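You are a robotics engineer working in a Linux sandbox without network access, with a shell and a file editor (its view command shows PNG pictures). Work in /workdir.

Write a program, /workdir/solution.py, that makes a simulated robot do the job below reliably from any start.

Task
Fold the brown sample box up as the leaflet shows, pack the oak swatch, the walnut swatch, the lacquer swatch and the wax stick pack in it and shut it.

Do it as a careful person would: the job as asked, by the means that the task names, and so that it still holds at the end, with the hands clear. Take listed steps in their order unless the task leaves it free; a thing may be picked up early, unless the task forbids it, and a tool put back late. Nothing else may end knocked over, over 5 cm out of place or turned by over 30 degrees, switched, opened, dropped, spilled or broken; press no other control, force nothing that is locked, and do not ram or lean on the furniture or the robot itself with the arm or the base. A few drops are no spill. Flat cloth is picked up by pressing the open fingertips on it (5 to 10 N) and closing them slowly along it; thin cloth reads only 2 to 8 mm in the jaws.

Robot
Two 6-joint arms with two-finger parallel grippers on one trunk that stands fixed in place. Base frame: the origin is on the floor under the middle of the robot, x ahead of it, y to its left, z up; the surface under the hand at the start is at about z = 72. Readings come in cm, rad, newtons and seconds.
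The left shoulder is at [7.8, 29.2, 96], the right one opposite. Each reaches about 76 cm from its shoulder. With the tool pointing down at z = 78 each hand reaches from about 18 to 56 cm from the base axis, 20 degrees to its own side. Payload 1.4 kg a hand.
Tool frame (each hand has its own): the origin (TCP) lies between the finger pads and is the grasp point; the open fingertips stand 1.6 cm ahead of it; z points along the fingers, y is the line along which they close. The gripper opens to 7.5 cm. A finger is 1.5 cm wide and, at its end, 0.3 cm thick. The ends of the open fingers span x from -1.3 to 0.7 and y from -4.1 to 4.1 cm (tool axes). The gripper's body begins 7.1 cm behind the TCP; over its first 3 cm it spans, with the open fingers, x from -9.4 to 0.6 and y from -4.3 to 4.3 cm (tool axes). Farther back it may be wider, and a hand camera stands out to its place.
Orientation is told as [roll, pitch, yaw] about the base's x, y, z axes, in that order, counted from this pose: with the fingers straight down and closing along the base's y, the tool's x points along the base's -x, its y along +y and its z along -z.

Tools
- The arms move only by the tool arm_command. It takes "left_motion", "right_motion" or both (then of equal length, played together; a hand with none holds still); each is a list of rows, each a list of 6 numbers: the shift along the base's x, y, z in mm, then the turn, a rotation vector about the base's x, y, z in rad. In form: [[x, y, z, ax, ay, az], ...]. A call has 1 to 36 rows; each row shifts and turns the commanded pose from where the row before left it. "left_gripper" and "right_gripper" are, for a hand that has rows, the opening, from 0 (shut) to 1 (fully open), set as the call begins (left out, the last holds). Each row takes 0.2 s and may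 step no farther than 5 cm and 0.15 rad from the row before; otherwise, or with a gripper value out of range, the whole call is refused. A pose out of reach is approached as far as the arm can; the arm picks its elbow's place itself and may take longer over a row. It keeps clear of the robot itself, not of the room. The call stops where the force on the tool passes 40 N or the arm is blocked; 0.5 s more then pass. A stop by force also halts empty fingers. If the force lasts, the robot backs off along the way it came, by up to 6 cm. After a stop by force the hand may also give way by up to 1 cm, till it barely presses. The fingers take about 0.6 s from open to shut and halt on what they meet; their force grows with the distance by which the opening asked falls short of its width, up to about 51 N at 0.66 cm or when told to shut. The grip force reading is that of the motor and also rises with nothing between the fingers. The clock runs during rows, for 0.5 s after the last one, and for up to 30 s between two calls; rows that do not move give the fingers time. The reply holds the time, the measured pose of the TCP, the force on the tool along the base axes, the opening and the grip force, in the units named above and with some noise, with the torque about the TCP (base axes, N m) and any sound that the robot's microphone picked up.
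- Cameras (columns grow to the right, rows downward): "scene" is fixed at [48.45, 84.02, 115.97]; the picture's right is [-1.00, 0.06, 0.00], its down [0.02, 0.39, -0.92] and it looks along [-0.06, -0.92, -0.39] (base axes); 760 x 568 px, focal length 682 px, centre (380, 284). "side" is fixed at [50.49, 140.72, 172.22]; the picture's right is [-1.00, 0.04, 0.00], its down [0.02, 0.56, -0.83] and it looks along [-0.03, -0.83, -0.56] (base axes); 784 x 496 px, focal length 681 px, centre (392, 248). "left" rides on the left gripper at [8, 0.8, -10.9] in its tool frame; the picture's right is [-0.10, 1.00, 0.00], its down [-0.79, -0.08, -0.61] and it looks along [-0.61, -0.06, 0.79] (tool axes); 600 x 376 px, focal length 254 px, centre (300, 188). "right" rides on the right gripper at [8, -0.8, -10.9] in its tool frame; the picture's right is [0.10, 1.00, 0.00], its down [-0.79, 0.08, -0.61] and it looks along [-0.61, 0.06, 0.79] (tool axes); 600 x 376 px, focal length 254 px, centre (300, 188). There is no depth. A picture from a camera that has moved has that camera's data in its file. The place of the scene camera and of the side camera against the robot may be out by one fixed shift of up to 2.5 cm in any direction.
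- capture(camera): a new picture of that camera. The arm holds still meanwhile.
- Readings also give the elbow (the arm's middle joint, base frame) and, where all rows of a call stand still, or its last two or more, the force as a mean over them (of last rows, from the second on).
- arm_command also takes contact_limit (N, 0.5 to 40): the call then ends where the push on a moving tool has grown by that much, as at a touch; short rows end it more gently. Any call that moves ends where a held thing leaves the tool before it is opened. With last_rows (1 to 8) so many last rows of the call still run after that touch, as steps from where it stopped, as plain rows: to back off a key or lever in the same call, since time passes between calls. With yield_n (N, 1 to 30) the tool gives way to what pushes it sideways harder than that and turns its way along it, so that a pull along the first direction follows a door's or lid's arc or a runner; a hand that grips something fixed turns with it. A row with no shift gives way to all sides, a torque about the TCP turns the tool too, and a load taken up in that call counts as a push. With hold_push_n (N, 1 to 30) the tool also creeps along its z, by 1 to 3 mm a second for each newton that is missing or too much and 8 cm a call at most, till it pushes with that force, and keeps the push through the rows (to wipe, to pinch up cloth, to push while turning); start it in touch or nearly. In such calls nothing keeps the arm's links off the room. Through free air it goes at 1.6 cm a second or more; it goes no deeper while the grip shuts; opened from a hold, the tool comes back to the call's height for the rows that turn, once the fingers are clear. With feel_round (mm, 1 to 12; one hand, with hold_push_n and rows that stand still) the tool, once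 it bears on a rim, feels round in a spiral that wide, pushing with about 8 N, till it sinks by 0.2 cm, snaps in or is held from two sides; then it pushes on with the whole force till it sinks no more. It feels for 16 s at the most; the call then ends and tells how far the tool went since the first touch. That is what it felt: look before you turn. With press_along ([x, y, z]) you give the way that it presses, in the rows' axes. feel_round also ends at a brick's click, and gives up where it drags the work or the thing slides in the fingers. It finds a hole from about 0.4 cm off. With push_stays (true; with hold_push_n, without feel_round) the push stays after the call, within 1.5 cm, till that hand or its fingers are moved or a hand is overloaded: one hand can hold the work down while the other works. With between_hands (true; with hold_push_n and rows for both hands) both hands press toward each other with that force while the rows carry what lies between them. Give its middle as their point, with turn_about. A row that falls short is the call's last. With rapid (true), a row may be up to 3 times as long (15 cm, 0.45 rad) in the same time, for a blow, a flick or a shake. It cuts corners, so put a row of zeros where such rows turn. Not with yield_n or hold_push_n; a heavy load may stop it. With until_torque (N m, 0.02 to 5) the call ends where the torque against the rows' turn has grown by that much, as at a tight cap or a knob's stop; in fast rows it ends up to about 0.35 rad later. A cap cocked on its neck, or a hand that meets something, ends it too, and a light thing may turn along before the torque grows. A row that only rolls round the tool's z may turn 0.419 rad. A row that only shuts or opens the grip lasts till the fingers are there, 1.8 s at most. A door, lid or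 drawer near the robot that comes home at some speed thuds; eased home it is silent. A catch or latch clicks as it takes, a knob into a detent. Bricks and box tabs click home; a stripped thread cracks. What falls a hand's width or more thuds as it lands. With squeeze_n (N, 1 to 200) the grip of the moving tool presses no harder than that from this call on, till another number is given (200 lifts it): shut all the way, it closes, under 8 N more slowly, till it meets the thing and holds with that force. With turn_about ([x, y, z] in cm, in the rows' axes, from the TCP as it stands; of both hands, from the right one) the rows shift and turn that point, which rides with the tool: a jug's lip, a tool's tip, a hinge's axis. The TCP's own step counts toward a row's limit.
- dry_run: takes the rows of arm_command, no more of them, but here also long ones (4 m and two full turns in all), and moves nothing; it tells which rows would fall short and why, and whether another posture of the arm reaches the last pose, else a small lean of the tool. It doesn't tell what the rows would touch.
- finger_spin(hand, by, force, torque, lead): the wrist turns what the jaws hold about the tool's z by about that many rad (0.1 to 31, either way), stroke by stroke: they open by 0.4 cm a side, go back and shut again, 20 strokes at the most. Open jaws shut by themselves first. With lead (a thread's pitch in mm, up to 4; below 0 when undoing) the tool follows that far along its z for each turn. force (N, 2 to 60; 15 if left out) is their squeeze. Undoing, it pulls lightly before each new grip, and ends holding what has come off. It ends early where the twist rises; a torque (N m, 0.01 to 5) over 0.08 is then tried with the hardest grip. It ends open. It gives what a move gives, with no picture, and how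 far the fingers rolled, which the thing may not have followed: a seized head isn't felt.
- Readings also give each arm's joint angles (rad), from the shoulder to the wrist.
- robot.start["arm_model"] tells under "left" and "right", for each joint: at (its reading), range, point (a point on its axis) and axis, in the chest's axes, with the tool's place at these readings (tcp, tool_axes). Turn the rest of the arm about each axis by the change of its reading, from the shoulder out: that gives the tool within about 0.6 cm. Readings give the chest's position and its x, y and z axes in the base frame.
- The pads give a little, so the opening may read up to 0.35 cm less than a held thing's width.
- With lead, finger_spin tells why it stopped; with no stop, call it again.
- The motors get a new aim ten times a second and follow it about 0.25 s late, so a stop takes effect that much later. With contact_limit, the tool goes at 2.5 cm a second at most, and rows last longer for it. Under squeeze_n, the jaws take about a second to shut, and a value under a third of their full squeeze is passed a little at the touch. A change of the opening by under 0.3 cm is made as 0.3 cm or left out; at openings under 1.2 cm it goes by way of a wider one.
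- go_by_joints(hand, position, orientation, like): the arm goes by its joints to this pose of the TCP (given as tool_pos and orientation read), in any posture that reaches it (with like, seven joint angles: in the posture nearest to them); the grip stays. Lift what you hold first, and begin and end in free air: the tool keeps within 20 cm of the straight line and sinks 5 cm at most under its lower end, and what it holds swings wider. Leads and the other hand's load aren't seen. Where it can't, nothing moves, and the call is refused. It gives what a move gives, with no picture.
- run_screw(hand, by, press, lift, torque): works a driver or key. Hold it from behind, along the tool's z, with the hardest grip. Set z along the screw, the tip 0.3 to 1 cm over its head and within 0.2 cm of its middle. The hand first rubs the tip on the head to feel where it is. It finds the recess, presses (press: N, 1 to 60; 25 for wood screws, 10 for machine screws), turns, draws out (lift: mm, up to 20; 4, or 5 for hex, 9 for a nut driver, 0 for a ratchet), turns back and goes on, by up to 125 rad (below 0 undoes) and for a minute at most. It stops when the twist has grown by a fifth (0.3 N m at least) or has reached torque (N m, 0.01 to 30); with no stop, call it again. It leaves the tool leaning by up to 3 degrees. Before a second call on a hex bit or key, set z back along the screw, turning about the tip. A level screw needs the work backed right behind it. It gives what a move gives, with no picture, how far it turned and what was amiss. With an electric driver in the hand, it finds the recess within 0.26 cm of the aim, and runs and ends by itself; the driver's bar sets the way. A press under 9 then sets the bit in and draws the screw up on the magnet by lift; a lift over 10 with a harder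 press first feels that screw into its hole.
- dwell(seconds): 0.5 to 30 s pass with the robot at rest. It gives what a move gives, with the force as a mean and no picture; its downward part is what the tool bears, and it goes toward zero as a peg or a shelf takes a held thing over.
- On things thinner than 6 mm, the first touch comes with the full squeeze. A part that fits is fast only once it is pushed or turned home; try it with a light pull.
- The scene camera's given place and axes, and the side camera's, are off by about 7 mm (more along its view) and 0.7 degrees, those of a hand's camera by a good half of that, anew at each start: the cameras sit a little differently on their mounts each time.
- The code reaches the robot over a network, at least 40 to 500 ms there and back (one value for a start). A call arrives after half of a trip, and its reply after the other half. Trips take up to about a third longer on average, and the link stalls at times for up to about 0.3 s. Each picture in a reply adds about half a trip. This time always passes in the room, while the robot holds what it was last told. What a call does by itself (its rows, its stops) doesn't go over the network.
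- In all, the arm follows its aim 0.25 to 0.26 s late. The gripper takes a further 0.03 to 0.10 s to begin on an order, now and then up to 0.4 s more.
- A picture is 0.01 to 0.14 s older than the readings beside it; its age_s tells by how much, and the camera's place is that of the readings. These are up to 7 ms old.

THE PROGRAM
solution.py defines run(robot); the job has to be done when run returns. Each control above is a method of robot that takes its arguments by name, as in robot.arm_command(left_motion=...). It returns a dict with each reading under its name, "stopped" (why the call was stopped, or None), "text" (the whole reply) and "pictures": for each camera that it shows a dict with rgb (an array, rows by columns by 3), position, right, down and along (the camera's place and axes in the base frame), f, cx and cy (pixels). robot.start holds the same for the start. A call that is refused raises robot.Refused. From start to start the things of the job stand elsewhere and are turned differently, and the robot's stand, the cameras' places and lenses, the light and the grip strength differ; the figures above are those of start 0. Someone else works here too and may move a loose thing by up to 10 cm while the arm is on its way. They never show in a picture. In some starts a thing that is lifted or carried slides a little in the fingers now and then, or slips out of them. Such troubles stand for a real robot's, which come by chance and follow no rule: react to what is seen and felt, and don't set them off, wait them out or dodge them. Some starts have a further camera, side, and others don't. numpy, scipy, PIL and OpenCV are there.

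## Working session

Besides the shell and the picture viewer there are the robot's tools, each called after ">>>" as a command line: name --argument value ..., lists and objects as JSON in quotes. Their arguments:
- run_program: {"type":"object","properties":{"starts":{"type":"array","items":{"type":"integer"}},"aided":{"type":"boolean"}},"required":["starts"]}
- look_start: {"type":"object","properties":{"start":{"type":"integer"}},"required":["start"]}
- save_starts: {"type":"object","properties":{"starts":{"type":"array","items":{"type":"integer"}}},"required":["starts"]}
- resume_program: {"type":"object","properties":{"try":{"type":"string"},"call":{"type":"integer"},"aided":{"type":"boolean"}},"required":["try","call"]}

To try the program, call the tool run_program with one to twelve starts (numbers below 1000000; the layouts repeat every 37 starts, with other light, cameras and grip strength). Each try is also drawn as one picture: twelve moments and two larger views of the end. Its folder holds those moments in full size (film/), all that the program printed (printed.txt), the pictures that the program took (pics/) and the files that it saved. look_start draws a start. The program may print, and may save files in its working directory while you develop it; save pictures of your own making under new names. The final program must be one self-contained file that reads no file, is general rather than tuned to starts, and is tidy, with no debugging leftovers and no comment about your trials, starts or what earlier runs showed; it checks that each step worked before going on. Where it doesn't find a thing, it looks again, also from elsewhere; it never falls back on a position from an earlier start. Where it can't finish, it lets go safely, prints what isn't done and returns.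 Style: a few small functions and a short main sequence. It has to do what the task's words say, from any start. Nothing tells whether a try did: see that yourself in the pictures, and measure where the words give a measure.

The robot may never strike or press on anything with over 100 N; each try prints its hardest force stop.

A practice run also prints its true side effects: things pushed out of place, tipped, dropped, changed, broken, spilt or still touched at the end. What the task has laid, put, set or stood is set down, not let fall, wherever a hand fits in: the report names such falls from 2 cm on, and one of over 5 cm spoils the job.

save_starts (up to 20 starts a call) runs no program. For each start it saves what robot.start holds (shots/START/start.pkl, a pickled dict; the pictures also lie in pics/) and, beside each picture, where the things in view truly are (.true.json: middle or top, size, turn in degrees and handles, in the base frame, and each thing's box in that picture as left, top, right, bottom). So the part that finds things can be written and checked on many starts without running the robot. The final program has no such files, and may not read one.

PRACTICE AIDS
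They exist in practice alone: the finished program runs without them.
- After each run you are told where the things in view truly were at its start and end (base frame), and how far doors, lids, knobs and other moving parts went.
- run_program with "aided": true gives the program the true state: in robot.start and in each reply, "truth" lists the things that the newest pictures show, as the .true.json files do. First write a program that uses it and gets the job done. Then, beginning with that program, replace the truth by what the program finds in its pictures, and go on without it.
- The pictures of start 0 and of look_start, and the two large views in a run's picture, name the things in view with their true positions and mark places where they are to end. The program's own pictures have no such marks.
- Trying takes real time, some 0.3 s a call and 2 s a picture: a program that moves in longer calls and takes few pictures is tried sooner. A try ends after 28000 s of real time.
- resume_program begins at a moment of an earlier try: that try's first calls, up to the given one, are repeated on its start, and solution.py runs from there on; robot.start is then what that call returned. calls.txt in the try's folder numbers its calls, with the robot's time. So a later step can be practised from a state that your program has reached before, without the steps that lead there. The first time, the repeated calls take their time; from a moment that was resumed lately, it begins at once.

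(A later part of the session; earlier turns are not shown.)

```bash
cd /workdir; cat src/a_base.py src/e_cell.py src/e_survey.py
```

```text
import re
from collections import Counter
from contextlib import contextmanager, suppress
from copy import copy
from functools import cached_property, lru_cache, partial
from itertools import product

import cv2
import numpy as np
from scipy.ndimage import distance_transform_edt, gaussian_filter1d, map_coordinates
from scipy.spatial.distance import cdist
from scipy.spatial.transform import Rotation

HANDS = ("left", "right")
DOWN = np.diag([-1.0, 1.0, -1.0])
X, Y, Z = np.eye(3)
TIP = 1.6
CARD = 0.3
TABLE = 72.0


def vec(*values):
    return np.array(values, float)


def unit(v):
    return v / np.maximum(np.linalg.norm(v, axis=-1, keepdims=True), 1e-9)


def rot(v):
    angle = float(np.sqrt(v[0] ** 2 + v[1] ** 2 + v[2] ** 2))
    if angle < 1e-12:
        return np.eye(3)
    k = np.array([[0, -v[2], v[1]], [v[2], 0, -v[0]], [-v[1], v[0], 0]]) / angle
    return np.eye(3) + np.sin(angle) * k + (1 - np.cos(angle)) * k @ k


def rotvec(matrix):
    return Rotation.from_matrix(matrix).as_rotvec()


def turn_z(degrees):
    return rot([0, 0, np.radians(degrees)])


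def heading(degrees):
    return vec(np.cos(np.radians(degrees)), np.sin(np.radians(degrees)), 0)


def bearing(v):
    return np.degrees(np.arctan2(v[1], v[0]))


def wrap(degrees, period=360):
    return (degrees + period / 2) % period - period / 2


def ramp(values, none, full):
    return np.clip((values - none) / (full - none), 0, 1)


def tool_axes(back, camera):
    """The tool's axes when its body lies toward `back` of the fingertips and its camera toward `camera`."""
    z = -unit(back)
    x = unit(camera - (camera @ z) * z)
    return np.array([x, np.cross(z, x), z]).T


def leaning(toward, degrees):
    return np.cos(np.radians(degrees)) * Z + np.sin(np.radians(degrees)) * toward


class Failed(Exception):
    """A step did not work."""


class Slipped(Failed):
    """What the fingers held has left them."""


class FellShort(Failed):
    """An arm did not reach a pose on its way."""


class Lost(Failed):
    """A thing is not seen where it should be."""


class Moved(Failed):
    """An item was found in a new place."""


# ---- The robot; poses are (fingertip, tool axes) in the box frame, whose z is 0 on the table ----

def stacked(path):
    return np.array([pose[0] for pose in path]), np.array([pose[1] for pose in path])


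def between(start, goal, step, turn):
    """Evenly spaced poses that lead from one pose to another."""
    shift, spin = goal[0] - start[0], rotvec(goal[1] @ start[1].T)
    count = int(max(1, np.ceil(np.linalg.norm(shift) / step), np.ceil(np.linalg.norm(spin) / turn)))
    return [(start[0] + share * shift, rot(share * spin) @ start[1]) for share in np.arange(1, count + 1) / count]


class Hand:
    def __init__(self, cell, name):
        self.cell, self.name = cell, name
        self.arm = Kinematics(cell.reply, name)
        self.offset, self.twist, self.lead = np.zeros(3), np.eye(3), np.zeros(3)
        self.command, self.opening = self.read(), self.width
        tip, axes = self.command
        self.mount = camera_mount([cell.reply["pictures"][name]], (tip - TIP * axes[:, 2], axes))

    def reading(self, key):
        return np.array(self.cell.reply[f"{self.name}_{key}"])

    @property
    def width(self):
        return float(self.reading("gripper_width"))

    @property
    def force(self):
        return self.reading("contact_force") @ self.cell.turn

    @property
    def loaded(self):
        """Whether the fingers are shut on something as wide as an item."""
        return self.opening == 0 and self.width > 3.3

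    def read(self):
        axes = Rotation.from_euler("xyz", self.reading("orientation")).as_matrix() @ DOWN
        return self.reading("tool_pos") + TIP * axes[:, 2], axes

    def to_box(self, pose):
        return (pose[0] + self.offset - self.cell.origin) @ self.cell.turn, self.cell.turn.T @ self.twist @ pose[1]

    def to_base(self, pose):
        return pose[0] @ self.cell.turn.T + self.cell.origin - self.offset, self.twist.T @ self.cell.turn @ pose[1]

    @property
    def pose(self):
        return self.to_box(self.read())

    @property
    def aim(self):
        tip, axes = self.to_box(self.command)
        return tip - self.lead, axes

    def finger(self, toward):
        """Where the inner edge of the fingertip on that side is."""
        tip, axes = self.pose
        return tip + axes[:, 1] * np.sign(axes[:, 1] @ toward) * self.width / 2

    def toward_shoulder(self, spot):
        return unit(((self.arm.points[0] - self.cell.origin) @ self.cell.turn - spot) * vec(1, 1, 0))

    def obstructed(self, tips, axes, width):
        """At which of these poses (base frame) the hand meets something that stands on the table."""
        points = tips[:, None] + hand_points(width) @ axes.transpose(0, 2, 1) + self.offset
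        return self.cell.table.meets(points).any(1) & (tips[:, 2] + self.offset[2] > TABLE - 0.5)

    def follows(self, path, width=7.5):
        """How many of these poses, from the first on, the arm can take with a little to spare."""
        tips, axes = self.to_base(stacked(path))
        count = int(np.cumprod(self.arm.spare(tips, axes, width + 0.6) > self.cell.margin).sum())
        return count and int(np.cumprod(~self.obstructed(tips[:count], axes[:count], width)).sum())

    def reaches(self, path, width=7.5):
        return self.follows(path, width) == len(path)

    def room(self, path, width):
        """The room that the arm takes along these poses."""
        return np.concatenate([self.arm.shape(*self.to_base(pose), width) for pose in path])

    def pushing(self, pose, force, lever=(0, 0, 0)):
        turn = self.cell.turn
        return self.to_box(self.arm.pushing(*self.to_base(pose), turn @ force, turn @ vec(*lever)))

    def rows(self, path, width, step, turn):
        """For each pose, the rows that lead to it."""
        legs, wanted, (tip, axes) = [], self.command, self.command
        for pose in path:
            legs.append([])
            for wanted in between(wanted, self.to_base((pose[0] + self.lead, pose[1])), step, turn):
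                for new_tip, new_axes in between((tip, axes), self.arm.nearest(*wanted, width), 4.7, 0.149):
                    legs[-1].append(np.r_[10 * (new_tip - tip - TIP * (new_axes - axes)[:, 2]), rotvec(new_axes @ axes.T)])
                    tip, axes = new_tip, new_axes
        return legs

    def follow(self, rows):
        tip, axes = self.command
        for row in rows:
            turned = rot(row[3:]) @ axes
            tip, axes = tip + row[:3] / 10 + TIP * (turned[:, 2] - axes[:, 2]), turned
        self.command = tip, axes

    def move(self, path, width=None, **options):
        self.cell.move({self: path}, {} if width is None else {self: width}, **options)

    def trim(self, within=0.15, most=1.5, weights=1):
        """Bring the hand to where it is aimed, by leading the soft joints."""
        pose = self.aim
        for _ in range(4):
            miss = (pose[0] - self.pose[0]) * weights
            if np.linalg.norm(miss) < within:
                break
            self.lead = np.clip(self.lead + miss, -most, most)
            self.move([pose])
        note("  trim", self.cell.robot.n, self.lead, (pose[0] - self.pose[0]), np.degrees(rotvec(pose[1] @ self.pose[1].T)).round(1))  # dev

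    def lowest(self, pose):
        return pose[0][2] + (hand_points(round(self.width, 1)) @ pose[1][2]).min()

    def touch(self, pose, height=0.0):
        """Lower the fingertips lightly onto the table, or onto something this high, and correct the hand's height by it."""
        for depth in (0.1, 0.55, 1.0, 1.45):
            before = self.lowest(self.pose)
            self.move([(pose[0] + (height - depth - self.lowest(pose)) * Z, pose[1])], step=0.7, settle=1)
            if self.force[2] > 16 or depth > 0.1 and before - self.lowest(self.pose) < 0.17:
                break
        note("  felt", self.cell.robot.n, depth, self.lowest(self.pose) - height, self.force)  # dev
        self.offset = self.offset - np.clip(self.lowest(self.pose) - height + 0.08, -1.2, 1.2) * Z

    def ease(self, most=15):
        """Raise the poses to come if the hand presses down harder than this."""
        self.offset = self.offset - max(self.force[2] - most, 0) / 25 * Z

    def arc(self, start, goal, rise):
        """Poses (base frame) that lead evenly in the joints from one pose to another, rising on the way."""
        low, high = self.arm.limits.T
        corners = [np.clip(self.arm.inverse(tip + lift * Z, axes), low + 0.06 * (lift > 0), high - 0.06 * (lift > 0))
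                   for (tip, axes), lift in ((start, 0), (start, rise), (goal, rise), (goal, 0))]
        return [self.arm.forward(joints)[:2] for a, b in zip(corners, corners[1:])
                for joints in np.linspace(a, b, int(np.ceil(np.abs(b - a).max() / 0.1 - 0.01)) + 1)[1:]] + [goal]

    def hazards(self, path, width, card, other, load):
        """At how many of these poses (base frame) the arm comes too near to anything."""
        tips, axes = stacked(path)
        count = self.obstructed(tips, axes, width).sum() + (trunk_gap(tips, axes, width) < 0).sum()
        for pose in path:
            tip, own = self.to_box(pose)
            count += hand_meets((tip + own[:, 2], own), width, card, 1.0) or tip[2] < 3
            count += gap(self.arm.shape(*pose, width), other) < 2.5
            count += load and ((np.linalg.norm((card - tip)[:, :2], axis=1) < 4.5) & (card[:, 2] > tip[2] - 1.8)).any()
        return count

    def way_to(self, pose, width, load=False):
        """The cost and the poses (base frame) of the safest way through free air to a pose."""
        other = self.cell.other(self)
        card, other = card_points(self.cell.angles), other.arm.shape(*other.read(), round(other.width, 1))
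        paths = [self.arc(self.command, self.to_base(pose), rise) for rise in (0, 4, 9, 15, 22)]
        return min(((100 * self.hazards(path, round(width, 1), card, other, load) + len(path), path) for path in paths), key=lambda way: way[0])

    def travel(self, pose, width=None, load=False, tries=3):
        """Go through free air to a pose."""
        if self.arm.spare(*self.to_base(pose), self.width if width is None else width) < -0.06:
            raise Failed(f"the {self.name} hand cannot reach {np.round(pose[0])}")
        path = self.way_to(pose, max(self.width, width or 0), load)[1]
        note("  hazards", self.name, self.way_to(pose, max(self.width, width or 0), load)[0] // 100) if HAZ and self.way_to(pose, max(self.width, width or 0), load)[0] > 99 else 0  # dev
        self.lead = np.zeros(3)
        try:
            self.move([self.to_box(pose) for pose in path], width, step=2.5 if load else 4.5, turn=0.1 if load else 0.145, carrying=load)
        except FellShort:
            if tries == 1:
                raise
            self.travel(pose, width, load, tries - 1)
        tip, axes = self.read()
        if np.linalg.norm(tip - self.command[0]) > 1.2 or np.linalg.norm(rotvec(axes @ self.command[1].T)) > 0.021:
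            note("resync", self.name, tip - self.command[0])  # dev
            self.command = tip, axes

    def relax(self):
        """Stay in place, without any push."""
        self.lead = np.zeros(3)
        self.move([self.pose], settle=1)

    def back_off(self, distance):
        """Draw the fingers back along themselves, without any push."""
        tip, axes = self.pose
        with suppress(Failed):
            self.move([(tip, axes), (tip - distance * axes[:, 2], axes)])

    @property
    def parking(self):
        return self.to_box((vec(23, 40 if self.name == "left" else -40, 99), DOWN))

    def park(self):
        if np.linalg.norm(self.aim[0] - self.parking[0]) > 3:
            self.travel(self.parking)

    def view(self):
        """A picture of the hand's camera, placed in the box frame."""
        view = View(self.cell.robot.capture(camera=self.name)["pictures"][self.name], self)
        tip, axes = self.pose
        view.eye, view.axes, view.reading = tip + axes @ (self.mount[0] - TIP * Z), axes @ self.mount[1], self.read()
        return view

    def seen_pose(self, view):
        axes = view.axes @ self.mount[1].T
        return view.eye - axes @ (self.mount[0] - TIP * Z), axes

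    def errors(self, view):
        """The offset and the twist of the arm's readings, from a view that was fitted to the box."""
        tip, axes = self.seen_pose(view)
        return self.cell.in_base(tip) - view.reading[0], self.cell.turn @ axes @ view.reading[1].T

    def fitted_view(self, slid):
        """The hand's pose, its view fitted to the box, the hinges' angles, and how many edge points of each panel were found."""
        cell, view = self.cell, self.view()
        doubts = {**{name: 3 for name in HINGES if abs(cell.angles[name]) > 8 and name not in cell.locked}, **cell.doubts}
        fit = fit_close(view, cell.angles, self.pose[0], slid, doubts)
        fit[0].dev = (dict(cell.angles), view.eye, view.axes), slid, dict(cell.doubts), cell.robot.n, self.pose[0]  # dev
        return self.pose, *fit

    def look(self, slid=0.0, **doubts):
        """Measure where the hand is against the box, which may have slid this far (cm), and how its hinges stand.

        A poor view is taken again from higher up. Returns the view.
        """
        cell, pose = self.cell, self.aim
        cell.doubt(**doubts)
        fits, higher = [self.fitted_view(slid)], (pose[0] + 3.5 * (Z - pose[1][:, 2]), pose[1])
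        if fitted_share(fits[0][-1]) < 0.65 and not self.loaded and self.reaches([higher], self.width):
            note("  second look", fitted_share(fits[0][-1]))  # dev
            self.move([higher])
            fits.append(self.fitted_view(slid))
            self.move([pose])
        (tip, axes), view, angles, counts = max(fits, key=lambda fit: fitted_share(fit[-1]))
        if fitted_share(counts) < (0.3 if cell.just_surveyed else 0.55):
            looked(self, view, fitted_share(counts))  # dev
            raise Lost("the box is not where it should be")
        cell.angles, cell.just_surveyed = angles, False
        cell.doubts = {name: doubt for name, doubt in cell.doubts.items() if not borne_out(counts, name)}
        (seen, seen_axes), blame = self.seen_pose(view), slid ** 2 / (slid ** 2 + 0.3 ** 2)
        anchor = cell.in_base(tip)
        cell.turn = cell.turn @ rot(-rotvec(seen_axes @ axes.T)[2] * Z)
        cell.origin = anchor - cell.turn @ (tip + blame * (seen - tip) * vec(1, 1, 0))
        self.offset, self.twist = self.errors(view)
        drift = 0.1 * (cell.left.offset + cell.right.offset) * vec(1, 1, 0)
        cell.origin, cell.left.offset, cell.right.offset = cell.origin - drift, cell.left.offset - drift, cell.right.offset - drift
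        looked(self, view, fitted_share(counts))  # dev
        return view


class Cell:
    def __init__(self, robot):
        self.robot, self.reply = robot, robot.start
        self.origin, self.turn = vec(40, 0, TABLE), np.eye(3)
        self.angles, self.margin, self.clicks = dict.fromkeys(HINGES, 0.0), 0.04, 0
        self.table, self.items, self.packed, self.just_surveyed = Table(), {}, {}, False
        self.stations, self.doubts, self.locked, self.tried = list(STATIONS), {}, {}, Counter()
        self.left, self.right = Hand(self, "left"), Hand(self, "right")

    @property
    def yaw(self):
        return np.degrees(np.arctan2(self.turn[1, 0], self.turn[0, 0]))

    def hear(self, reply):
        self.reply = reply
        self.clicks += reply["text"].count("click")

    def wait(self, seconds):
        self.hear(self.robot.dwell(seconds=seconds))

    def doubt(self, **doubts):
        """Note by how many degrees these hinges may be off, until a picture shows them."""
        self.doubts.update({name: max(doubt, self.doubts.get(name, 0)) for name, doubt in doubts.items() if name not in self.locked})

    def in_base(self, points):
        return points @ self.turn.T + self.origin

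    def supported(self, spot, margin):
        """Whether the table reaches this far round a spot of the box frame."""
        return self.table.free[self.table.cells(self.in_base(spot))] >= margin

    def room_round(self, points):
        """How far these points of the box frame stay from all else on the table."""
        return self.table.room[self.table.cells(self.in_base(points))].min()

    def item(self, name):
        """Where an item lies on the table, in the box frame."""
        spot, yaw = self.items[name]
        return (spot - self.origin) @ self.turn, yaw - self.yaw

    def note_item(self, name, place):
        """Note where an item lies on the table (box frame), or with None that it does not."""
        self.items.pop(name, None)
        if place:
            self.items[name] = self.in_base(place[0] * vec(1, 1, 0)), place[1] + self.yaw
        self.table.lay_out([spot for spot, _ in self.items.values()])

    def other(self, hand):
        return self.left if hand is self.right else self.right

    def park(self):
        """Take both hands out of the way, first the one that has the clearer way."""
        for hand in sorted((self.left, self.right), key=lambda hand: hand.way_to(hand.parking, hand.width)[0]):
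            hand.park()

    @contextmanager
    def supposing(self, **changes):
        """Plan for a while with another place of the box, or another margin to the joints' limits."""
        kept = {name: getattr(self, name) for name in changes}
        vars(self).update(changes)
        try:
            yield
        finally:
            vars(self).update(kept)

    def play(self, rows, count, options):
        """Run the hands' rows. Returns None, or else the row at which they stopped and why."""
        for start in range(0, count, 36):
            part = {hand: (own + [np.zeros(6)] * count)[start:min(start + 36, count)] for hand, own in rows.items()}
            still = {hand: hand.read() for hand in (self.left, self.right) if hand not in part}
            try:
                self.hear(self.robot.arm_command(**{hand.name + "_motion": [row.tolist() for row in own] for hand, own in part.items()}, **options))
            except self.robot.Refused as reason:
                raise Failed(f"a move was refused: {reason}") from reason
            why = self.reply["stopped"]
            for hand in (self.left, self.right):
                hand.follow(part.get(hand, ()))
                if why or hand.name + " hand out of reach" in self.reply["text"]:
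                    hand.command = still.get(hand) or hand.read()
            if why or "out of reach" in self.reply["text"]:
                row = re.search(r"row (\d+)", why or "")
                return start + (int(row[1]) if row else count), why or "a pose was out of reach"

    def move(self, paths, widths, step=2.5, turn=0.12, settle=0, carrying=False, **options):
        """Move the hands through their poses; the widths are in cm. Unless carrying, card may leave the fingers."""
        for hand, width in widths.items():
            hand.opening, options[hand.name + "_gripper"] = width, min(max(width / 7.5, 0), 1)
        idle = {hand: [hand.aim] for hand in (self.left, self.right) if hand not in paths}
        for _ in range(5):
            legs = {hand: hand.rows(path, round(max(hand.width, widths.get(hand, 0)), 1), step, turn) for hand, path in paths.items()}
            rows = {hand: sum(own, []) for hand, own in legs.items()}
            stop = self.play(rows, max(map(len, rows.values())) + settle, options)
            if not stop:
                return
            if carrying or "left the tool" not in stop[1]:
                break
            paths = {**idle, **{hand: path[min(np.searchsorted(np.cumsum([*map(len, legs[hand])]), stop[0]), len(path) - 1):]
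                                for hand, path in paths.items()}}
        raise (Slipped if "left the tool" in stop[1] else FellShort if re.search("out of reach|blocked", stop[1]) else Failed)(stop[1])
# ---- Looking over the whole table ----

LOOKOUTS = {"right": ((31, -30, 145), (32, -16, 200), (36, -38, 190), (30, -16, 140)),
            "left": ((31, 28, 190), (33, 12, 165), (30, 16, 220), (36, 38, 140))}


def overview(cell, rounds):
    """Pictures from high up, with each hand at its lookouts, and of the fixed camera; all in the box frame."""
    views = []
    for k in rounds:
        for hand in (cell.left, cell.right):
            x, y, turn = LOOKOUTS[hand.name][k]
            hand.travel(hand.to_box((vec(x, y, TABLE + 30), tool_axes(leaning(heading(turn), 8), heading(turn)))), 7.5 * (k % 2))
        views += [cell.left.view(), cell.right.view()]
    return views + [View(cell.robot.capture(camera="scene")["pictures"]["scene"]).enter(cell.origin, cell.turn)]


def locate_box(cell, views, reach, swing):
    """Find the box within this reach and turn of where it was. Returns the views that show it, fitted to it."""
    vague = [name for name in HINGES if cell.doubts.get(name, 0) > 5]
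    spot, yaw, views = find_box(views, cell.angles, reach, np.arange(-swing, swing, 5), vague)
    cell.origin, cell.turn, cell.just_surveyed = cell.in_base(spot), cell.turn @ turn_z(yaw), True
    for pair in (("back", "lid"), ("front", "inner")):
        if all(cell.doubts.get(name, 0) > 20 for name in pair):
            scan_pair(views, cell.angles, *pair)
    for name in vague:
        scan_hinge(views, cell.angles, name, cell.doubts[name])
        cell.doubts[name] = 12
    for view in views:
        fit_view(view, cell.angles, np.zeros(3), vec(1, 1, 1, 1, 1, 1), {}, (4, 3))
    note("located", cell.robot.n, len(views), cell.origin[:2], cell.yaw, box_error(cell), angs(cell.angles), "TRUE", angs(true_angles()))  # dev
    return views


def seek_box(cell, reach, swing):
    """Find the box from the first lookouts, or else from the others."""
    try:
        return locate_box(cell, overview(cell, (0, 1)), reach, swing)
    except Lost:
        return locate_box(cell, overview(cell, (2, 3)), 45, 180)


def locate_items(cell, views):
    """Find the items that are still to be packed, first near where they were. Returns whether all are in view."""
    seen = True
    for name in [name for name in ITEMS if name not in cell.packed]:
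        place = name in cell.items and find_item(views, cell.angles, name, cell.item(name)[0], 12)
        place = place or find_item(views, cell.angles, name, np.zeros(3), 65)
        if place and (not cell.table.free.any() or cell.table.near(cell.in_base(place[0]))):
            cell.note_item(name, place)
        else:
            seen = False
    note("items", seen, *[f"{name[:3]} {fmt(spot[:2].round(1))}" for name, (spot, _) in cell.items.items()])  # dev
    return seen


def seek_items(cell, views):
    if not locate_items(cell, views):
        locate_items(cell, views + overview(cell, (2, 3)))


def survey(cell):
    """Find the box and the items, and map the table round them."""
    views = seek_box(cell, 45, 180)
    for view in views:
        if view.hand:
            view.hand.twist = view.hand.errors(view)[1]
    seek_items(cell, views)
    covered = [card_points(cell.angles)] + [plane(cell.item(name)[0], 3, 0.7).reshape(-1, 3) for name in cell.items]
    cell.table.measure(views, cell.origin, cell.turn, np.concatenate(covered))
    cell.note_item(None, None)


def inspect(cell, y, *hinges):
    """Look down on the box's middle line, at this y, and measure these hinges. Returns the view."""
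    for hand, lean, swing in product((cell.right, cell.left), (8, 18, 28), (0, 30, -30)):
        toward = turn_z(swing) @ hand.toward_shoulder(y * Y)
        pose = vec(0, y, 17) + toward, tool_axes(leaning(toward, lean), toward)
        if hand.reaches([pose]):
            cell.other(hand).park()
            hand.travel(pose, 7.5)
            return hand.look(0.4, **dict.fromkeys(hinges, 8))
    raise Failed("no hand can look down on the box")


def look_inside(cell, view):
    """Note the items that a view shows in the box. Returns the names of those that it does not."""
    places = {name: find_packed(view, cell.angles, name) for name in ITEMS if name not in cell.items}
    cell.packed.update({name: place for name, place in places.items() if place})
    return [name for name in ITEMS if not places.get(name)]


def let_go_safely(cell):
    """Put down what the hands hold, open them and draw them back from whatever they touch."""
    for hand in (cell.left, cell.right):
        with suppress(Failed):
            while hand.loaded and hand.aim[0][2] > max(hand.pose[0][2] - 0.8, 0):
                hand.move([(hand.aim[0] - 0.7 * Z, hand.aim[1])], settle=1, carrying=True)
        if hand.pose[0][2] < 22:
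            with suppress(Failed):
                hand.relax()
                hand.move([hand.aim], min(hand.width + 2.5, 7.5), settle=2, squeeze_n=200)
            hand.back_off(6)


def recover(cell, *unsure):
    """After a mishap: let go, and find the box, these hinges and the items anew."""
    let_go_safely(cell)
    cell.doubt(**dict.fromkeys(unsure, 35))
    cell.park()
    views = seek_box(cell, 20, 50)
    if cell.locked and len(cell.items) + len(cell.packed) < len(ITEMS):
        with suppress(Failed):
            look_inside(cell, inspect(cell, 0))
    seek_items(cell, views)


def persist(cell, step, *args, unsure=(), tries=4):
    """Do a step; after a mishap look anew and do it again. An item that was merely moved counts for less."""
    while True:
        try:
            return step(cell, *args)
        except Failed as reason:
            note("!!! FAILED", cell.robot.n, step.__name__, *map(str, args), str(reason))  # dev
            tries -= 0.4 if isinstance(reason, Moved) else 1
            if tries <= 0:
                raise
            if not isinstance(reason, Moved):
                with suppress(Failed):
                    recover(cell, *unsure)
```

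```bash
cd /workdir; diff /tmp/src_072b/h_items.py src/h_items.py | head -80; sed -n 1,140p src/f_fold.py
```

```text
7c7
<     (46, 0, 1.2), (46, 14, 1.2), (48, 0, 2.1), (48, 26, 0.8), (51, 0, 2.3), (51, 14, 1.8), (53, 0, 2.6), (53, 16, 2.3))
---
>     (46, 0, 1.2), (46, 14, 1.2), (48, 0, 1.8), (48, 26, 0.8))
8a9
> DRAW = 10
16,17c17
<     height = 0.35 + lean / 120 + max(lean - 48, 0) / 9
<     return spot + (height + lift) * Z + (short - lean / 60) * toward, tool_axes(leaning(toward, lean), side * toward)
---
>     return spot + (0.35 + lean / 120 + lift) * Z + (short - lean / 60) * toward, tool_axes(leaning(toward, lean), side * toward)
30c30,37
<     return hand.reaches(path, width) and not any(hand_meets(pose, width, solid, 0.2 if grip[1] < 48 else -0.2) for pose in path)
---
>     return hand.reaches(path, width) and not any(hand_meets(pose, width, solid, 0.2) for pose in path)
> 
> 
> def solid_points(cell, but):
>     """Points of the standing card and of all the items but one."""
>     solid = np.concatenate([card_points(cell.angles, ["floor"])] + [item_points(*packed) for packed in cell.packed.items()]
>                            + [item_points(other, cell.item(other)) for other in cell.items if other != but])
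>     return solid[solid[:, 2] > 0.6]
35,37c42
<     solid = np.concatenate([card_points(cell.angles, ["floor"])] + [item_points(*packed) for packed in cell.packed.items()]
<                            + [item_points(other, cell.item(other)) for other in cell.items if other != name])
<     solid = solid[solid[:, 2] > 0.6]
---
>     solid = solid_points(cell, name)
45c50
<         ways.sort(key=lambda way: cell.tried[name, way[0].name, way[1]])
---
>         ways.sort(key=lambda way: cell.tried[name, way[0].name, way[1]] + cell.tried[name, way[1][1]])
174,178c179,219
<     for grips, bend in ((GRIPS, 0.55), (FAR_GRIPS, 0.7), (FAR_GRIPS, 0.5), (FAR_GRIPS, 0.3), (FAR_GRIPS, 0.1)):
<         with cell.stretching(bend):
<             way = plan_carry(cell, name, goals, grips)
<         if way:
<             return way
---
>     return plan_carry(cell, name, goals) or cell.tried[name] < 2 and plan_carry(cell, name, goals, FAR_GRIPS)
> 
> 
> def drawing(place, way, lift=0.0, pull=0.0):
>     """The pose that puts the shut fingertips on an item's top; the hand lies low, with its camera to one side."""
>     toward, lean, side = way
>     return place[0] + (2.1 + lift) * Z + pull * toward, tool_axes(leaning(toward, lean), side * np.cross(Z, toward))
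> 
> 
> def plan_draw(cell, name):
>     """A hand and a way to draw a far item nearer, along free table."""
>     place, solid = cell.item(name), solid_points(cell, name)
>     hand = min((cell.left, cell.right), key=lambda hand: np.linalg.norm(hand.arm.points[0] - cell.items[name][0]))
>     for swing, lean, side in product((0, 12, -12, 24, -24, 36, -36), (50, 55, 60), (1, -1)):
>         way = turn_z(swing) @ hand.toward_shoulder(place[0]), lean, side
>         path = [drawing(place, way, lift, pull) for lift, pull in ((3, 1), (0, 1), (0, 5), (0, DRAW))]
>         track = place[0] + np.outer((DRAW / 2, DRAW), way[0])
>         with cell.table.ignoring_items():
>             if hand.reaches(path, 0) and not any(hand_meets(pose, 0, solid, 1) for pose in path) \
>                     and cdist(track[:, :2], solid[:, :2]).min() > 3.5 and cell.supported(track[1], 3):
>                 return hand, way
> 
> 
> def draw_near(cell, name, hand, way):
>     """Press on a far item's top and draw it toward the shoulder."""
>     note("--- draw", name, hand.name, *way)  # dev
>     cell.other(hand).park()
>     spot, yaw = place = close_in(hand, name, partial(drawing, way=way), 0)
>     with suppress(FellShort):
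>         hand.move([drawing(place, way, 1.2)], step=0.8)
>         hand.trim(0.3)
>         hand.move([drawing(place, way), hand.pushing(drawing(place, way), -4 * Z)], step=1.2, settle=1)
>     where(hand, "on", "-"), note(truth_item(cell, name), spot)  # dev
>     for pull in (1, 2, 3, 4, 6, DRAW):
>         hand.move([hand.pushing(drawing(place, way, 0, pull), -4 * Z)], step=0.5)
>         where(hand, "pull", "-"), note(truth_item(cell, name))  # dev
>     where(hand, "drawn", "-"), note(truth_item(cell, name))  # dev
>     cell.note_item(name, (spot + DRAW * way[0], yaw))
>     hand.move([drawing(place, way, lift, DRAW + back) for lift, back in ((0, 0), (2.5, 0), (5, 4))], step=1.5)
>     with suppress(Moved):
>         sight_item(hand, name, 14)
# ---- Ways to work on the card ----

LOW = 42
SIDES = ("sideR", "sideL")
SQUARE = dict.fromkeys(SIDES, 92)
LOCKED = {**dict.fromkeys(SIDES + ("fearR", "fearL", "front"), 90.0), "inner": 180.0}
WORK_PLACES = list(product(product((34, 37, 40, 43), (-9, -13, -17, -21)), range(-120, -221, -10)))
STATIONS = (((36, -9), -172), ((40, -11), -213), ((40, -13), -170))
UPRIGHT = (90, 75, 105, 60, 120, 48, 132)
HOLDING_LEANS = ((12, 0), (26, 0), (30, 35), (30, -35), (38, 0), (24, 65), (36, 45))
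TILTS = (0, 15, -15, 30, -30, 42, -42, 52, -52)


def distance_to(cell, place):
    """How far the box is from a place and heading; a quarter of a cm counts for a degree."""
    return np.linalg.norm(place[0] - cell.origin[:2]) + abs(wrap(place[1] - cell.yaw)) / 4


def work_place(cell, plan):
    """The nearest other place to which the box can be slid so that a plan works out."""
    card = card_points(cell.angles)[::9]
    for place in sorted(WORK_PLACES, key=partial(distance_to, cell)):
        if distance_to(cell, place) > 2.5 and max(cell.angles[side] for side in SIDES) > LOW:
            with cell.supposing(origin=vec(*place[0], TABLE), turn=turn_z(place[1]), margin=0.1):
                fits = cell.supported(np.zeros(3), 4) and cell.room_round(card) > -1.5 and plan()
            if fits and len(plan_slide(cell, sliding_way(cell, *place))[0]) > 6:
                return place


def make_room(cell, plan):
    """Slide the box, or else put an item aside, so that a plan works out. Returns whether there was a way to."""
    place = work_place(cell, plan)
    if place:
        note("--- arrange", plan.func.__name__, *place)  # dev
        steer(cell, *place)
        return True
    with cell.table.ignoring_items():
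        hindered = cell.items and plan()
    if hindered:
        put_aside(cell, min(cell.items, key=lambda name: cdist([cell.item(name)[0]], card_points(cell.angles)).min()))
    return bool(hindered)


def arrange(cell, plans, what):
    """Plan a step, by the first of the ways to plan it that works out, if need be after making room for it."""
    for plan in plans:
        found = plan()
        for _ in range(3):
            if found or not make_room(cell, plan):
                break
            found = plan()
        if found:
            return found
    for margin, plan in product((0, -0.05), plans):
        with cell.supposing(margin=margin):
            found = plan()
        if found:
            note("--- arrange tight", margin)  # dev
            return found
    raise Failed(f"the hands cannot reach the {what}")


class Flap:
    """A panel's hinge as it lies now: a point on it, the way out when flat, the way up, and the way along."""

    def __init__(self, angles, name):
        turn, shift = panel_frames({**angles, name: 0})[name]
        _, point, out, outline = PANELS[name]
        self.point, self.out, self.up = turn @ point + shift, turn @ out, turn @ Z
        self.along = turn @ np.abs(np.cross(Z, out))
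        self.length = ((outline - point[:2]) @ out[:2]).max()
        self.upright = abs(self.along[2]) > 0.5
        self.along *= np.sign(self.along[2]) if self.upright else 1
        self.name, self.now = name, angles[name]
        self.low = self.now < LOW and not self.upright and self.point[2] < 1
        self.taken = float(np.clip(self.now + 33, 48, 62)) if self.low else self.now

    def way(self, angle):
        return np.cos(np.radians(angle)) * self.out + np.sin(np.radians(angle)) * self.up

    def at(self, angle, radius, along=0.0, inward=0.0):
        return self.point + radius * self.way(angle) + along * self.along + inward * self.way(angle + 90)

    def axes(self, angle, tilt, side):
        """Tool axes in the flap's plane, tilted along the hinge; side tells toward which end the camera looks."""
        cos, sin, way = np.cos(np.radians(tilt)), np.sin(np.radians(tilt)), self.way(angle)
        return tool_axes(cos * way + sin * self.along, side * (cos * self.along - sin * way))

    def grip(self, angle, along, tilt, side):
        """The pose that holds the flap by its faces."""
        return self.at(angle, 0.62 * self.length, along), self.axes(angle, tilt, side)

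    def grips(self, angles, *how):
        tip, axes = self.grip(0, *how)
        turns = Rotation.from_rotvec(np.outer(angles, np.cross(self.out, self.up)), degrees=True).as_matrix()
        return list(zip(turns @ (tip - self.point) + self.point, turns @ axes))


def finger_pose(tip, axes, width, toward):
    """The pose that puts the fingertip on that side at a place."""
    return tip - width / 2 * axes[:, 1] * np.sign(axes[:, 1] @ toward), axes


def resting(most):
    """The angle to which a crease springs back after it was held for a while."""
    return 0.59 * most


def pinch_path(hand, flap, along, side, press=28):
    """Poses that roll the open hand about its inner fingertip, which presses on the card next to a flap."""
    pivot, span = flap.at(0, flap.length - 6.9, along, CARD / 2), 6.9
    path = [finger_pose(pivot + lift * Z, flap.axes(86.5, 0, side), span + 0.9, -flap.out) for lift in (1.4, -0.3)]
    for lean, slack in ((-3.5, 0.9), (-3.5, 0.2), (-1, 0.1), (6, 0), (15, -0.3), (24, -0.8), (31, -1.5), (37, -1.9)):
        pose = finger_pose(pivot, flap.axes(90 + lean, 0, side), span + slack, -flap.out)
        path.append(hand.pushing(pose, -press * Z, pivot - pose[0]))
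    return path


def plan_pinch(cell, name, places, facing=1.0):
    """How many poses of a pinch can be taken, and how; a hand that rolls toward its shoulder has less hold."""
    flap, card, ways = Flap(cell.angles, name), card_points(cell.angles), []
    for hand, along, side in product((cell.right, cell.left), places, (1, -1)):
        if -flap.out @ hand.toward_shoulder(flap.at(0, 0, along)) <= facing:
            path = pinch_path(hand, flap, along, side, 0)
            count = hand.follows(path)
            count = count >= 9 and hand.follows(pinch_path(hand, flap, along, side)[:count])
            if count >= 9:
                meets = any(hand_meets((tip + 0.5 * Z, axes), 7.5, card[card[:, 2] > 1.5], 0.5) for tip, axes in path[3:count:2])
                ways.append((count - 2 * meets - 1.5 * cell.tried["pinch", name, hand.name, along, side], (count, hand, along, side)))
    return max(ways, key=lambda way: way[0], default=(0, None))[1]


def pinch_lift(cell, name, places):
    """Crease a flat flap so that its edge stays off the table."""
    count, hand, along, side = arrange(cell, [partial(plan_pinch, cell, name, places, facing) for facing in (0.57, 1.0)], name)
    note("--- pinch", name, hand.name, along, side, count)  # dev
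    cell.tried["pinch", name, hand.name, along, side] += 1
    cell.other(hand).park()
    flap = Flap(cell.angles, name)
    tip, axes = pinch_path(hand, flap, along, side)[0]
```

```bash
cd /workdir; cat src/d_kin.py; diff /tmp/src_072b/d_kin.py src/d_kin.py; diff /tmp/src_072b/e_cell.py src/e_cell.py; cat dev/x19.py
```

```text
# ---- The arms' shape and kinematics; tips and axes may be single poses or arrays of them ----

JOINTS = [0, 1, 3, 4, 5, 6]
STIFFNESS = vec(80, 80, 80, 10, 10, 10)
LINK_RADII = [5.8] * 7 + [4.2] * 6 + [5.2, 4.1, 3.7]
FINGER = np.array([(0, 0.6, 0.25), (1.6, 1.3, 0.5), (3, 2.5, 0.8), (4.7, 4, 1.5), (6.5, 7.3, 2.4), (8, 9.4, 2.55),
                   (10.5, 9.4, 2.55)])


@lru_cache(200)
def hand_points(width):
    """Points on the outside of the hand, in the tool's axes from the middle between the fingertips."""
    points = [(x, side * (width / 2 + thickness), -behind) for behind, flare, thickness in FINGER
              for x in np.linspace(-flare, 0.6, 2 + int(behind / 2)) for side in (1, -1)]
    points += [(x, y, z) for x in (-9.4, -4.4, 0.6) for y in (-4.3, 0, 4.3) for z in (-8.7, -11.7)]
    points += [2.8 * heading(turn) + vec(-4.45, 0, z) for turn in range(0, 360, 60) for z in (-14, -18, -22)]
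    points += [(x, y, z) for x in (4, 7.8, 10.3) for y in (-1.8, 1.8) for z in (-12.3, -15)]
    return np.array(points)


def hand_meets(pose, width, points, margin=0.3):
    """Whether the hand, short of its very tips, meets the table or any of the points."""
    own = hand_points(width)
    if (own[own[:, 2] < -2] @ pose[1][2]).min() + pose[0][2] < margin:
        return True
    x, y, z = ((points - pose[0]) @ pose[1]).T
    y, behind = np.abs(y), -z
    flare, thickness = (np.interp(behind, FINGER[:, 0], FINGER[:, i]) + margin for i in (1, 2))
    finger = (np.abs(behind - 5.5) < 5.5) & (x > -flare) & (x < 0.6 + margin) & (y > width / 2 - margin) & (y < width / 2 + thickness)
    palm = (np.abs(behind - 10.2) < 1.5 + margin) & (np.abs(x + 4.4) < 5 + margin) & (y < 4.3 + margin)
    wrist = (np.abs(behind - 20) < 9) & (np.hypot(x + 4.45, y) < 3 + margin)
    camera = (np.abs(behind - 13.6) < 1.4 + margin) & (np.abs(x - 5) < 5.3 + margin) & (y < 1.8 + margin)
    return (finger | palm | wrist | camera).any()


def gap(balls, others):
    """The least distance between two sets of balls (rows of x, y, z, radius)."""
    return (cdist(balls[:, :3], others[:, :3]) - balls[:, 3:] - others[:, 3]).min()


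def trunk_gap(tip, axes, width):
    """How far the hand stays from the place, round the trunk's crossbar, that the arms refuse to enter."""
    x, z = (axes[..., i, :] @ hand_points(width).T + tip[..., i, None] for i in (0, 2))
    return np.maximum(x - 16.3, np.abs(z - 84) - 5.1).min(-1)


class Kinematics:
    def __init__(self, start, hand):
        model, chest = start["arm_model"][hand], vec(*start["chest position"])
        self.zero = np.array(model["at"])[JOINTS]
        self.limits = np.array(model["range"])[JOINTS]
        self.points = np.array(model["point"])[JOINTS] + chest
        self.axes = unit(np.array(model["axis"])[JOINTS])
        self.tool = np.array(model["tool_axes"]).T
        self.tip = vec(*model["tcp"]) + chest + TIP * self.tool[:, 2]
        tip, axes, _, points = self.forward(np.zeros(6))
        wrist = vec(points[5, 0], *points[4, 1:])
        self.wrist = (wrist - tip) @ axes
        self.links = np.diff([*points[:4], wrist], axis=0)[:, ::2]
        self.mirror = vec(1, np.sign(self.axes[0, 2]), 1)

    def forward(self, joints):
        """The fingertip's place, the tool's axes, the Jacobian there, and points on the joints."""
        turn, shift, points, axes = np.eye(3), np.zeros(3), [], []
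        for point, axis, change in zip(self.points, self.axes, joints - self.zero):
            points.append(turn @ point + shift)
            axes.append(turn @ axis)
            own = rot(axis * change)
            turn, shift = turn @ own, shift + turn @ (point - own @ point)
        tip, points, axes = turn @ self.tip + shift, np.array(points), np.array(axes)
        return tip, turn @ self.tool, np.r_[np.cross(axes, tip - points).T, axes.T], points

    def inverse(self, tip, axes):
        shoulder, upper, fore, last = self.links
        wrist = (tip + axes @ self.wrist - self.points[0]) * self.mirror
        swing = np.arctan2(wrist[..., 1], wrist[..., 0])
        cos, sin = np.cos(swing), np.sin(swing)
        (x0, x1, x2), (z0, z1, z2) = ((cos * v[..., 0] + sin * v[..., 1], cos * v[..., 1] - sin * v[..., 0], v[..., 2])
                                      for v in (axes[..., 0] * self.mirror, axes[..., 2] * self.mirror))
        pitch, bend = np.arctan2(-z0, -z2) + np.pi, np.arccos(np.clip(z1, -1, 1))
        ahead, up = np.sin(pitch), np.cos(pitch)
        roll = np.arctan2(x1 * np.sin(bend) - z1 * (x0 * ahead + x2 * up), x0 * up - x2 * ahead)
        out = np.hypot(wrist[..., 0], wrist[..., 1]) - shoulder[0] - last[1] * ahead
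        high = wrist[..., 2] - shoulder[1] - last[1] * up
        a, b = upper[1], np.hypot(*fore)
        knee = np.arccos(np.clip((out ** 2 + high ** 2 - a ** 2 - b ** 2) / (2 * a * b), -1, 1))
        lift = np.arctan2(out, high) - np.arctan2(b * np.sin(knee), a + b * np.cos(knee))
        elbow = knee - np.arctan2(*fore)
        return np.stack([swing, lift, elbow, pitch - lift - elbow, bend, roll], -1)

    def spare(self, tip, axes, width):
        """How far (rad) a pose lies within the joints' ranges; below 0 if it is out of reach."""
        joints, (low, high) = self.inverse(tip, axes), self.limits.T
        return np.min([np.minimum(joints - low, high - joints).min(-1), (joints[..., 2] - 0.55) / 4,
                       trunk_gap(tip, axes, width) / 15], 0)

    def nearest(self, tip, axes, width):
        """A pose like this one, but turned into the joints' ranges and kept off the trunk."""
        for _ in range(12):
            joints = self.inverse(tip, axes)
            allowed = np.clip(joints, *self.limits.T)
            if np.abs(allowed - joints).max() < 0.005:
                break
            axes = self.forward(allowed)[1]
        return tip + np.clip(-trunk_gap(tip, axes, width), 0, 2) * X, axes

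    def shape(self, tip, axes, width):
        """Balls that cover the hand and the arm; the forearm stands off to the outside of the elbow."""
        _, _, jacobian, points = self.forward(self.inverse(tip, axes))
        hand = hand_points(width) @ axes.T + tip
        knee = points[2] + 5 * unit(np.cross(points[3] - points[2], jacobian[3:, 2]))
        links = [*np.linspace(points[1], points[2], 7), *np.linspace(knee, points[3], 7), points[4], points[4] - 2.5 * jacobian[3:, 4]]
        return np.r_[np.c_[hand, np.zeros(len(hand))], np.c_[links, LINK_RADII]]

    def pushing(self, tip, axes, force, lever=(0, 0, 0)):
        """The pose to command so that the soft joints push with this force (N), or as much of it as they bear."""
        joints = self.inverse(tip, axes)
        at, turned, jacobian, _ = self.forward(joints)
        torque = (jacobian[:3].T @ force + jacobian[3:].T @ np.cross(lever, force)) / 100
        pushed, bent, _, _ = self.forward(joints + torque / STIFFNESS)
        excess = max(np.linalg.norm(pushed - at) / 11, np.linalg.norm(rotvec(bent @ turned.T)) / 0.34, 1)
        pushed, bent, _, _ = self.forward(joints + torque / STIFFNESS / excess)
        return tip + pushed - at, bent @ turned.T @ axes


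4a5
> LINK_RADII = [5.8] * 7 + [4.2] * 6 + [5.2, 4.1, 3.7]
47,48d47
<     least_bend = 0.55
< 
95c94
<         return np.min([np.minimum(joints - low, high - joints).min(-1), (joints[..., 2] - self.least_bend) / 4,
---
>         return np.min([np.minimum(joints - low, high - joints).min(-1), (joints[..., 2] - 0.55) / 4,
109c108
<         """Balls that cover the hand, the wrist and the forearm."""
---
>         """Balls that cover the hand and the arm; the forearm stands off to the outside of the elbow."""
112,113c111,113
<         links = [*np.linspace(points[2], points[3], 7), points[4], points[4] - 2.5 * jacobian[3:, 4]]
<         return np.r_[np.c_[hand, np.zeros(len(hand))], np.c_[links, np.full(len(links), 3.7)]]
---
>         knee = points[2] + 5 * unit(np.cross(points[3] - points[2], jacobian[3:, 2]))
>         links = [*np.linspace(points[1], points[2], 7), *np.linspace(knee, points[3], 7), points[4], points[4] - 2.5 * jacobian[3:, 4]]
>         return np.r_[np.c_[hand, np.zeros(len(hand))], np.c_[links, LINK_RADII]]
319,327d318
<     @contextmanager
<     def stretching(self, bend):
<         """Let the elbows straighten up to this bend for a while."""
<         self.left.arm.least_bend = self.right.arm.least_bend = bend
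<         try:
<             yield
<         finally:
<             self.left.arm.least_bend = self.right.arm.least_bend = Kinematics.least_bend
< 
def job(robot):
    real_run(robot)
```

```bash
cd /workdir; ls runs | tail -30; for s in 49 41 39 51 54 63; do echo == $s; grep -n -A12 -- "--- carry" runs/072_start$s/log.txt | grep -E "carry|miss|FAILED" | head -14 | cut -c1-170; done
```

```text
071_start17
071_start22
071_start26
071_start29
071_start3
071_start34
071_start4
071_start6
072_start39
072_start40
072_start41
072_start42
072_start49
072_start51
072_start54
072_start59
072_start63
072_start66
072_start67
072_start71
073_start12
073_start15
073_start17
073_start41
074_start14
074_start17
074_start41
075_start14
075_start41
075_start8
== 49
451:--- carry oak swatch left 254 53 1 2.3 [-9.96,-27.56,0.0] -271.07 3
457-  miss [0.13,0.11,-0.4] 0.48
461:--- carry oak swatch left 270 36 1 0 [-3.2,3.3,0.3] -360 3
467-  miss [-0.32,0.07,0.1] 1.92
473:--- carry walnut swatch left 270 36 1 0 [3.2,3.3,0.3] -360 3
479-  miss [-0.12,0.01,0.06] 0.81
485:--- carry lacquer swatch left 270 22 1 0 [-3.2,-2.6,0.3] -360 2
491-  miss [-0.1,-0.04,0.08] 0.9
502:--- carry wax stick pack left 0 36 1 0 [-3.2,-2.6,0.3] -90 1
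508-  miss [-0.01,0.01,0.43] 0.98
== 41
371:--- carry oak swatch left 244 48 1 0.8 [-12.02,-16.16,0.0] -286.56 3
378-  miss [-0.11,0.08,0.1] 1.04
383:--- carry oak swatch left 270 30 1 0 [-2.9,3.3,0.3] -360 3
386-!!! FAILED 631 pack oak swatch the oak swatch was moved
387:--- carry oak swatch right 0 22 1 0 [-3.2,3.3,0.3] -90 3
393-  miss [-0.06,-0.01,0.01] 0.81
399:--- carry wax stick pack left 180 22 1 0 [-12.1,-16.09,0.0] -222.71 2
405-  miss [-0.23,0.1,0.19] 1.12
409:--- carry lacquer swatch right -14 51 1 1.8 [0.05,36.61,0.0] -20.59 3
416-  miss [-0.13,-0.04,-0.01] 0.94
420-!!! FAILED 691 pack walnut swatch the walnut swatch is out of reach
423:--- carry walnut swatch left 270 53 1 2.6 [-24.38,-22.65,0.0] -299.57 3
427-!!! FAILED 713 pack walnut swatch the walnut swatch is not where it was
430:--- carry walnut swatch left 270 53 1 2.6 [-24.27,-22.7,0.0] -299.56 3
== 39
3:--- carry walnut swatch left 270 22 1 0 [-33.85,-42.45,0.0] -291.71 3
9-  miss [0.02,0.14,-0.04] 1.17
426:--- carry oak swatch right 0 46 1 1.2 [-0.19,40.13,0.0] -39.85 3
432-  miss [0.13,0.1,-0.17] 1.69
436:--- carry oak swatch right 90 12 1 0 [-3.2,3.3,0.3] -180 3
442-  miss [-0.12,0.0,0.04] 1.22
448:--- carry walnut swatch left 270 22 1 0 [3.2,3.3,0.3] -360 3
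454-  miss [-0.22,0.18,-0.13] 1.01
460:--- carry lacquer swatch left 270 12 1 0 [-3.2,-2.6,0.3] -360 2
462-!!! FAILED 747 pack lacquer swatch the lacquer swatch is not where it was
465:--- carry lacquer swatch left 270 12 1 0 [-3.2,-2.6,0.3] -360 2
467-!!! FAILED 763 pack lacquer swatch the lacquer swatch is not where it was
470:--- carry lacquer swatch left 270 12 1 0 [-3.2,-2.6,0.3] -360 2
472-!!! FAILED 779 pack lacquer swatch the lacquer swatch is not where it was
== 51
3:--- carry wax stick pack left 270 42 1 0 [-41.47,0.6,0.0] -334.58 3
9-  miss [-0.13,0.17,0.09] 0.87
376:--- carry oak swatch left 270 30 1 0 [-3.2,3.3,0.3] -360 3
382-  miss [-0.19,0.13,0.04] 2.0
388:--- carry walnut swatch left 270 48 1 2.1 [-14.39,-19.92,0.0] -308.19 3
394-  miss [-0.2,-0.04,0.11] 0.93
398:--- carry walnut swatch left 270 22 1 0 [3.2,3.3,0.3] -360 3
404-  miss [-0.27,0.17,0.05] 1.79
410:--- carry lacquer swatch left 0 30 1 0 [-3.2,-2.6,0.3] -90 2
416-  miss [-0.17,0.05,-0.04] 1.01
422:--- carry wax stick pack left 270 12 1 0 [3.2,-2.6,0.3] -360 1
428-  miss [-0.29,0.22,-0.0] 1.27
== 54
391:--- carry oak swatch left 270 30 1 0 [-3.2,3.3,0.3] -360 3
397-  miss [-0.3,0.12,0.22] 1.51
399-!!! FAILED 643 pack oak swatch stopped in row 5 (left hand): the held thing left the tool; the commanded pose is now the measured one
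404:--- carry oak swatch left 270 30 1 0 [-3.2,3.3,0.3] -360 3
410-  miss [-0.2,0.26,-0.06] 1.53
416:--- carry walnut swatch left 90 22 1 0 [3.2,3.3,0.3] -180 3
420-!!! FAILED 684 pack walnut swatch the walnut swatch was moved
421:--- carry walnut swatch right 90 22 1 0 [3.2,3.3,0.3] -180 3
427-  miss [-0.21,-0.29,0.05] 1.09
433:--- carry lacquer swatch left 270 53 1 2.6 [-19.26,-23.6,0.0] -300.36 3
441-  miss [0.32,0.37,2.88] 0.36
442-!!! FAILED 714 pack lacquer swatch the fingers missed the lacquer swatch
445:--- carry lacquer swatch left 254 53 1 2.3 [-19.59,-24.41,0.0] -284.48 3
452-  miss [0.12,0.1,-0.41] 0.64
== 63
3:--- carry oak swatch left 270 22 1 0 [-46.43,-3.75,0.0] -318.84 1
9-  miss [-0.11,0.1,-0.09] 1.57
359:--- carry oak swatch left 270 36 1 0 [-3.2,3.3,0.3] -360 3
365-  miss [-0.17,-0.02,0.09] 1.56
371:--- carry walnut swatch left 270 30 1 0 [3.2,3.3,0.3] -360 3
377-  miss [-0.12,0.12,0.07] 1.38
383:--- carry lacquer swatch right 180 42 1 0 [-2.9,-2.6,0.3] -90 2
389-  miss [-0.18,0.05,0.14] 0.98
400:--- carry wax stick pack left 284 51 1 1.8 [-9.53,-21.42,0.0] -317.75 3
406-  miss [-0.26,0.05,-0.07] 0.98
410:--- carry wax stick pack left 270 30 1 0 [-3.2,-2.6,0.3] -360 1
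416-  miss [-0.45,0.21,-0.04] 1.83
```

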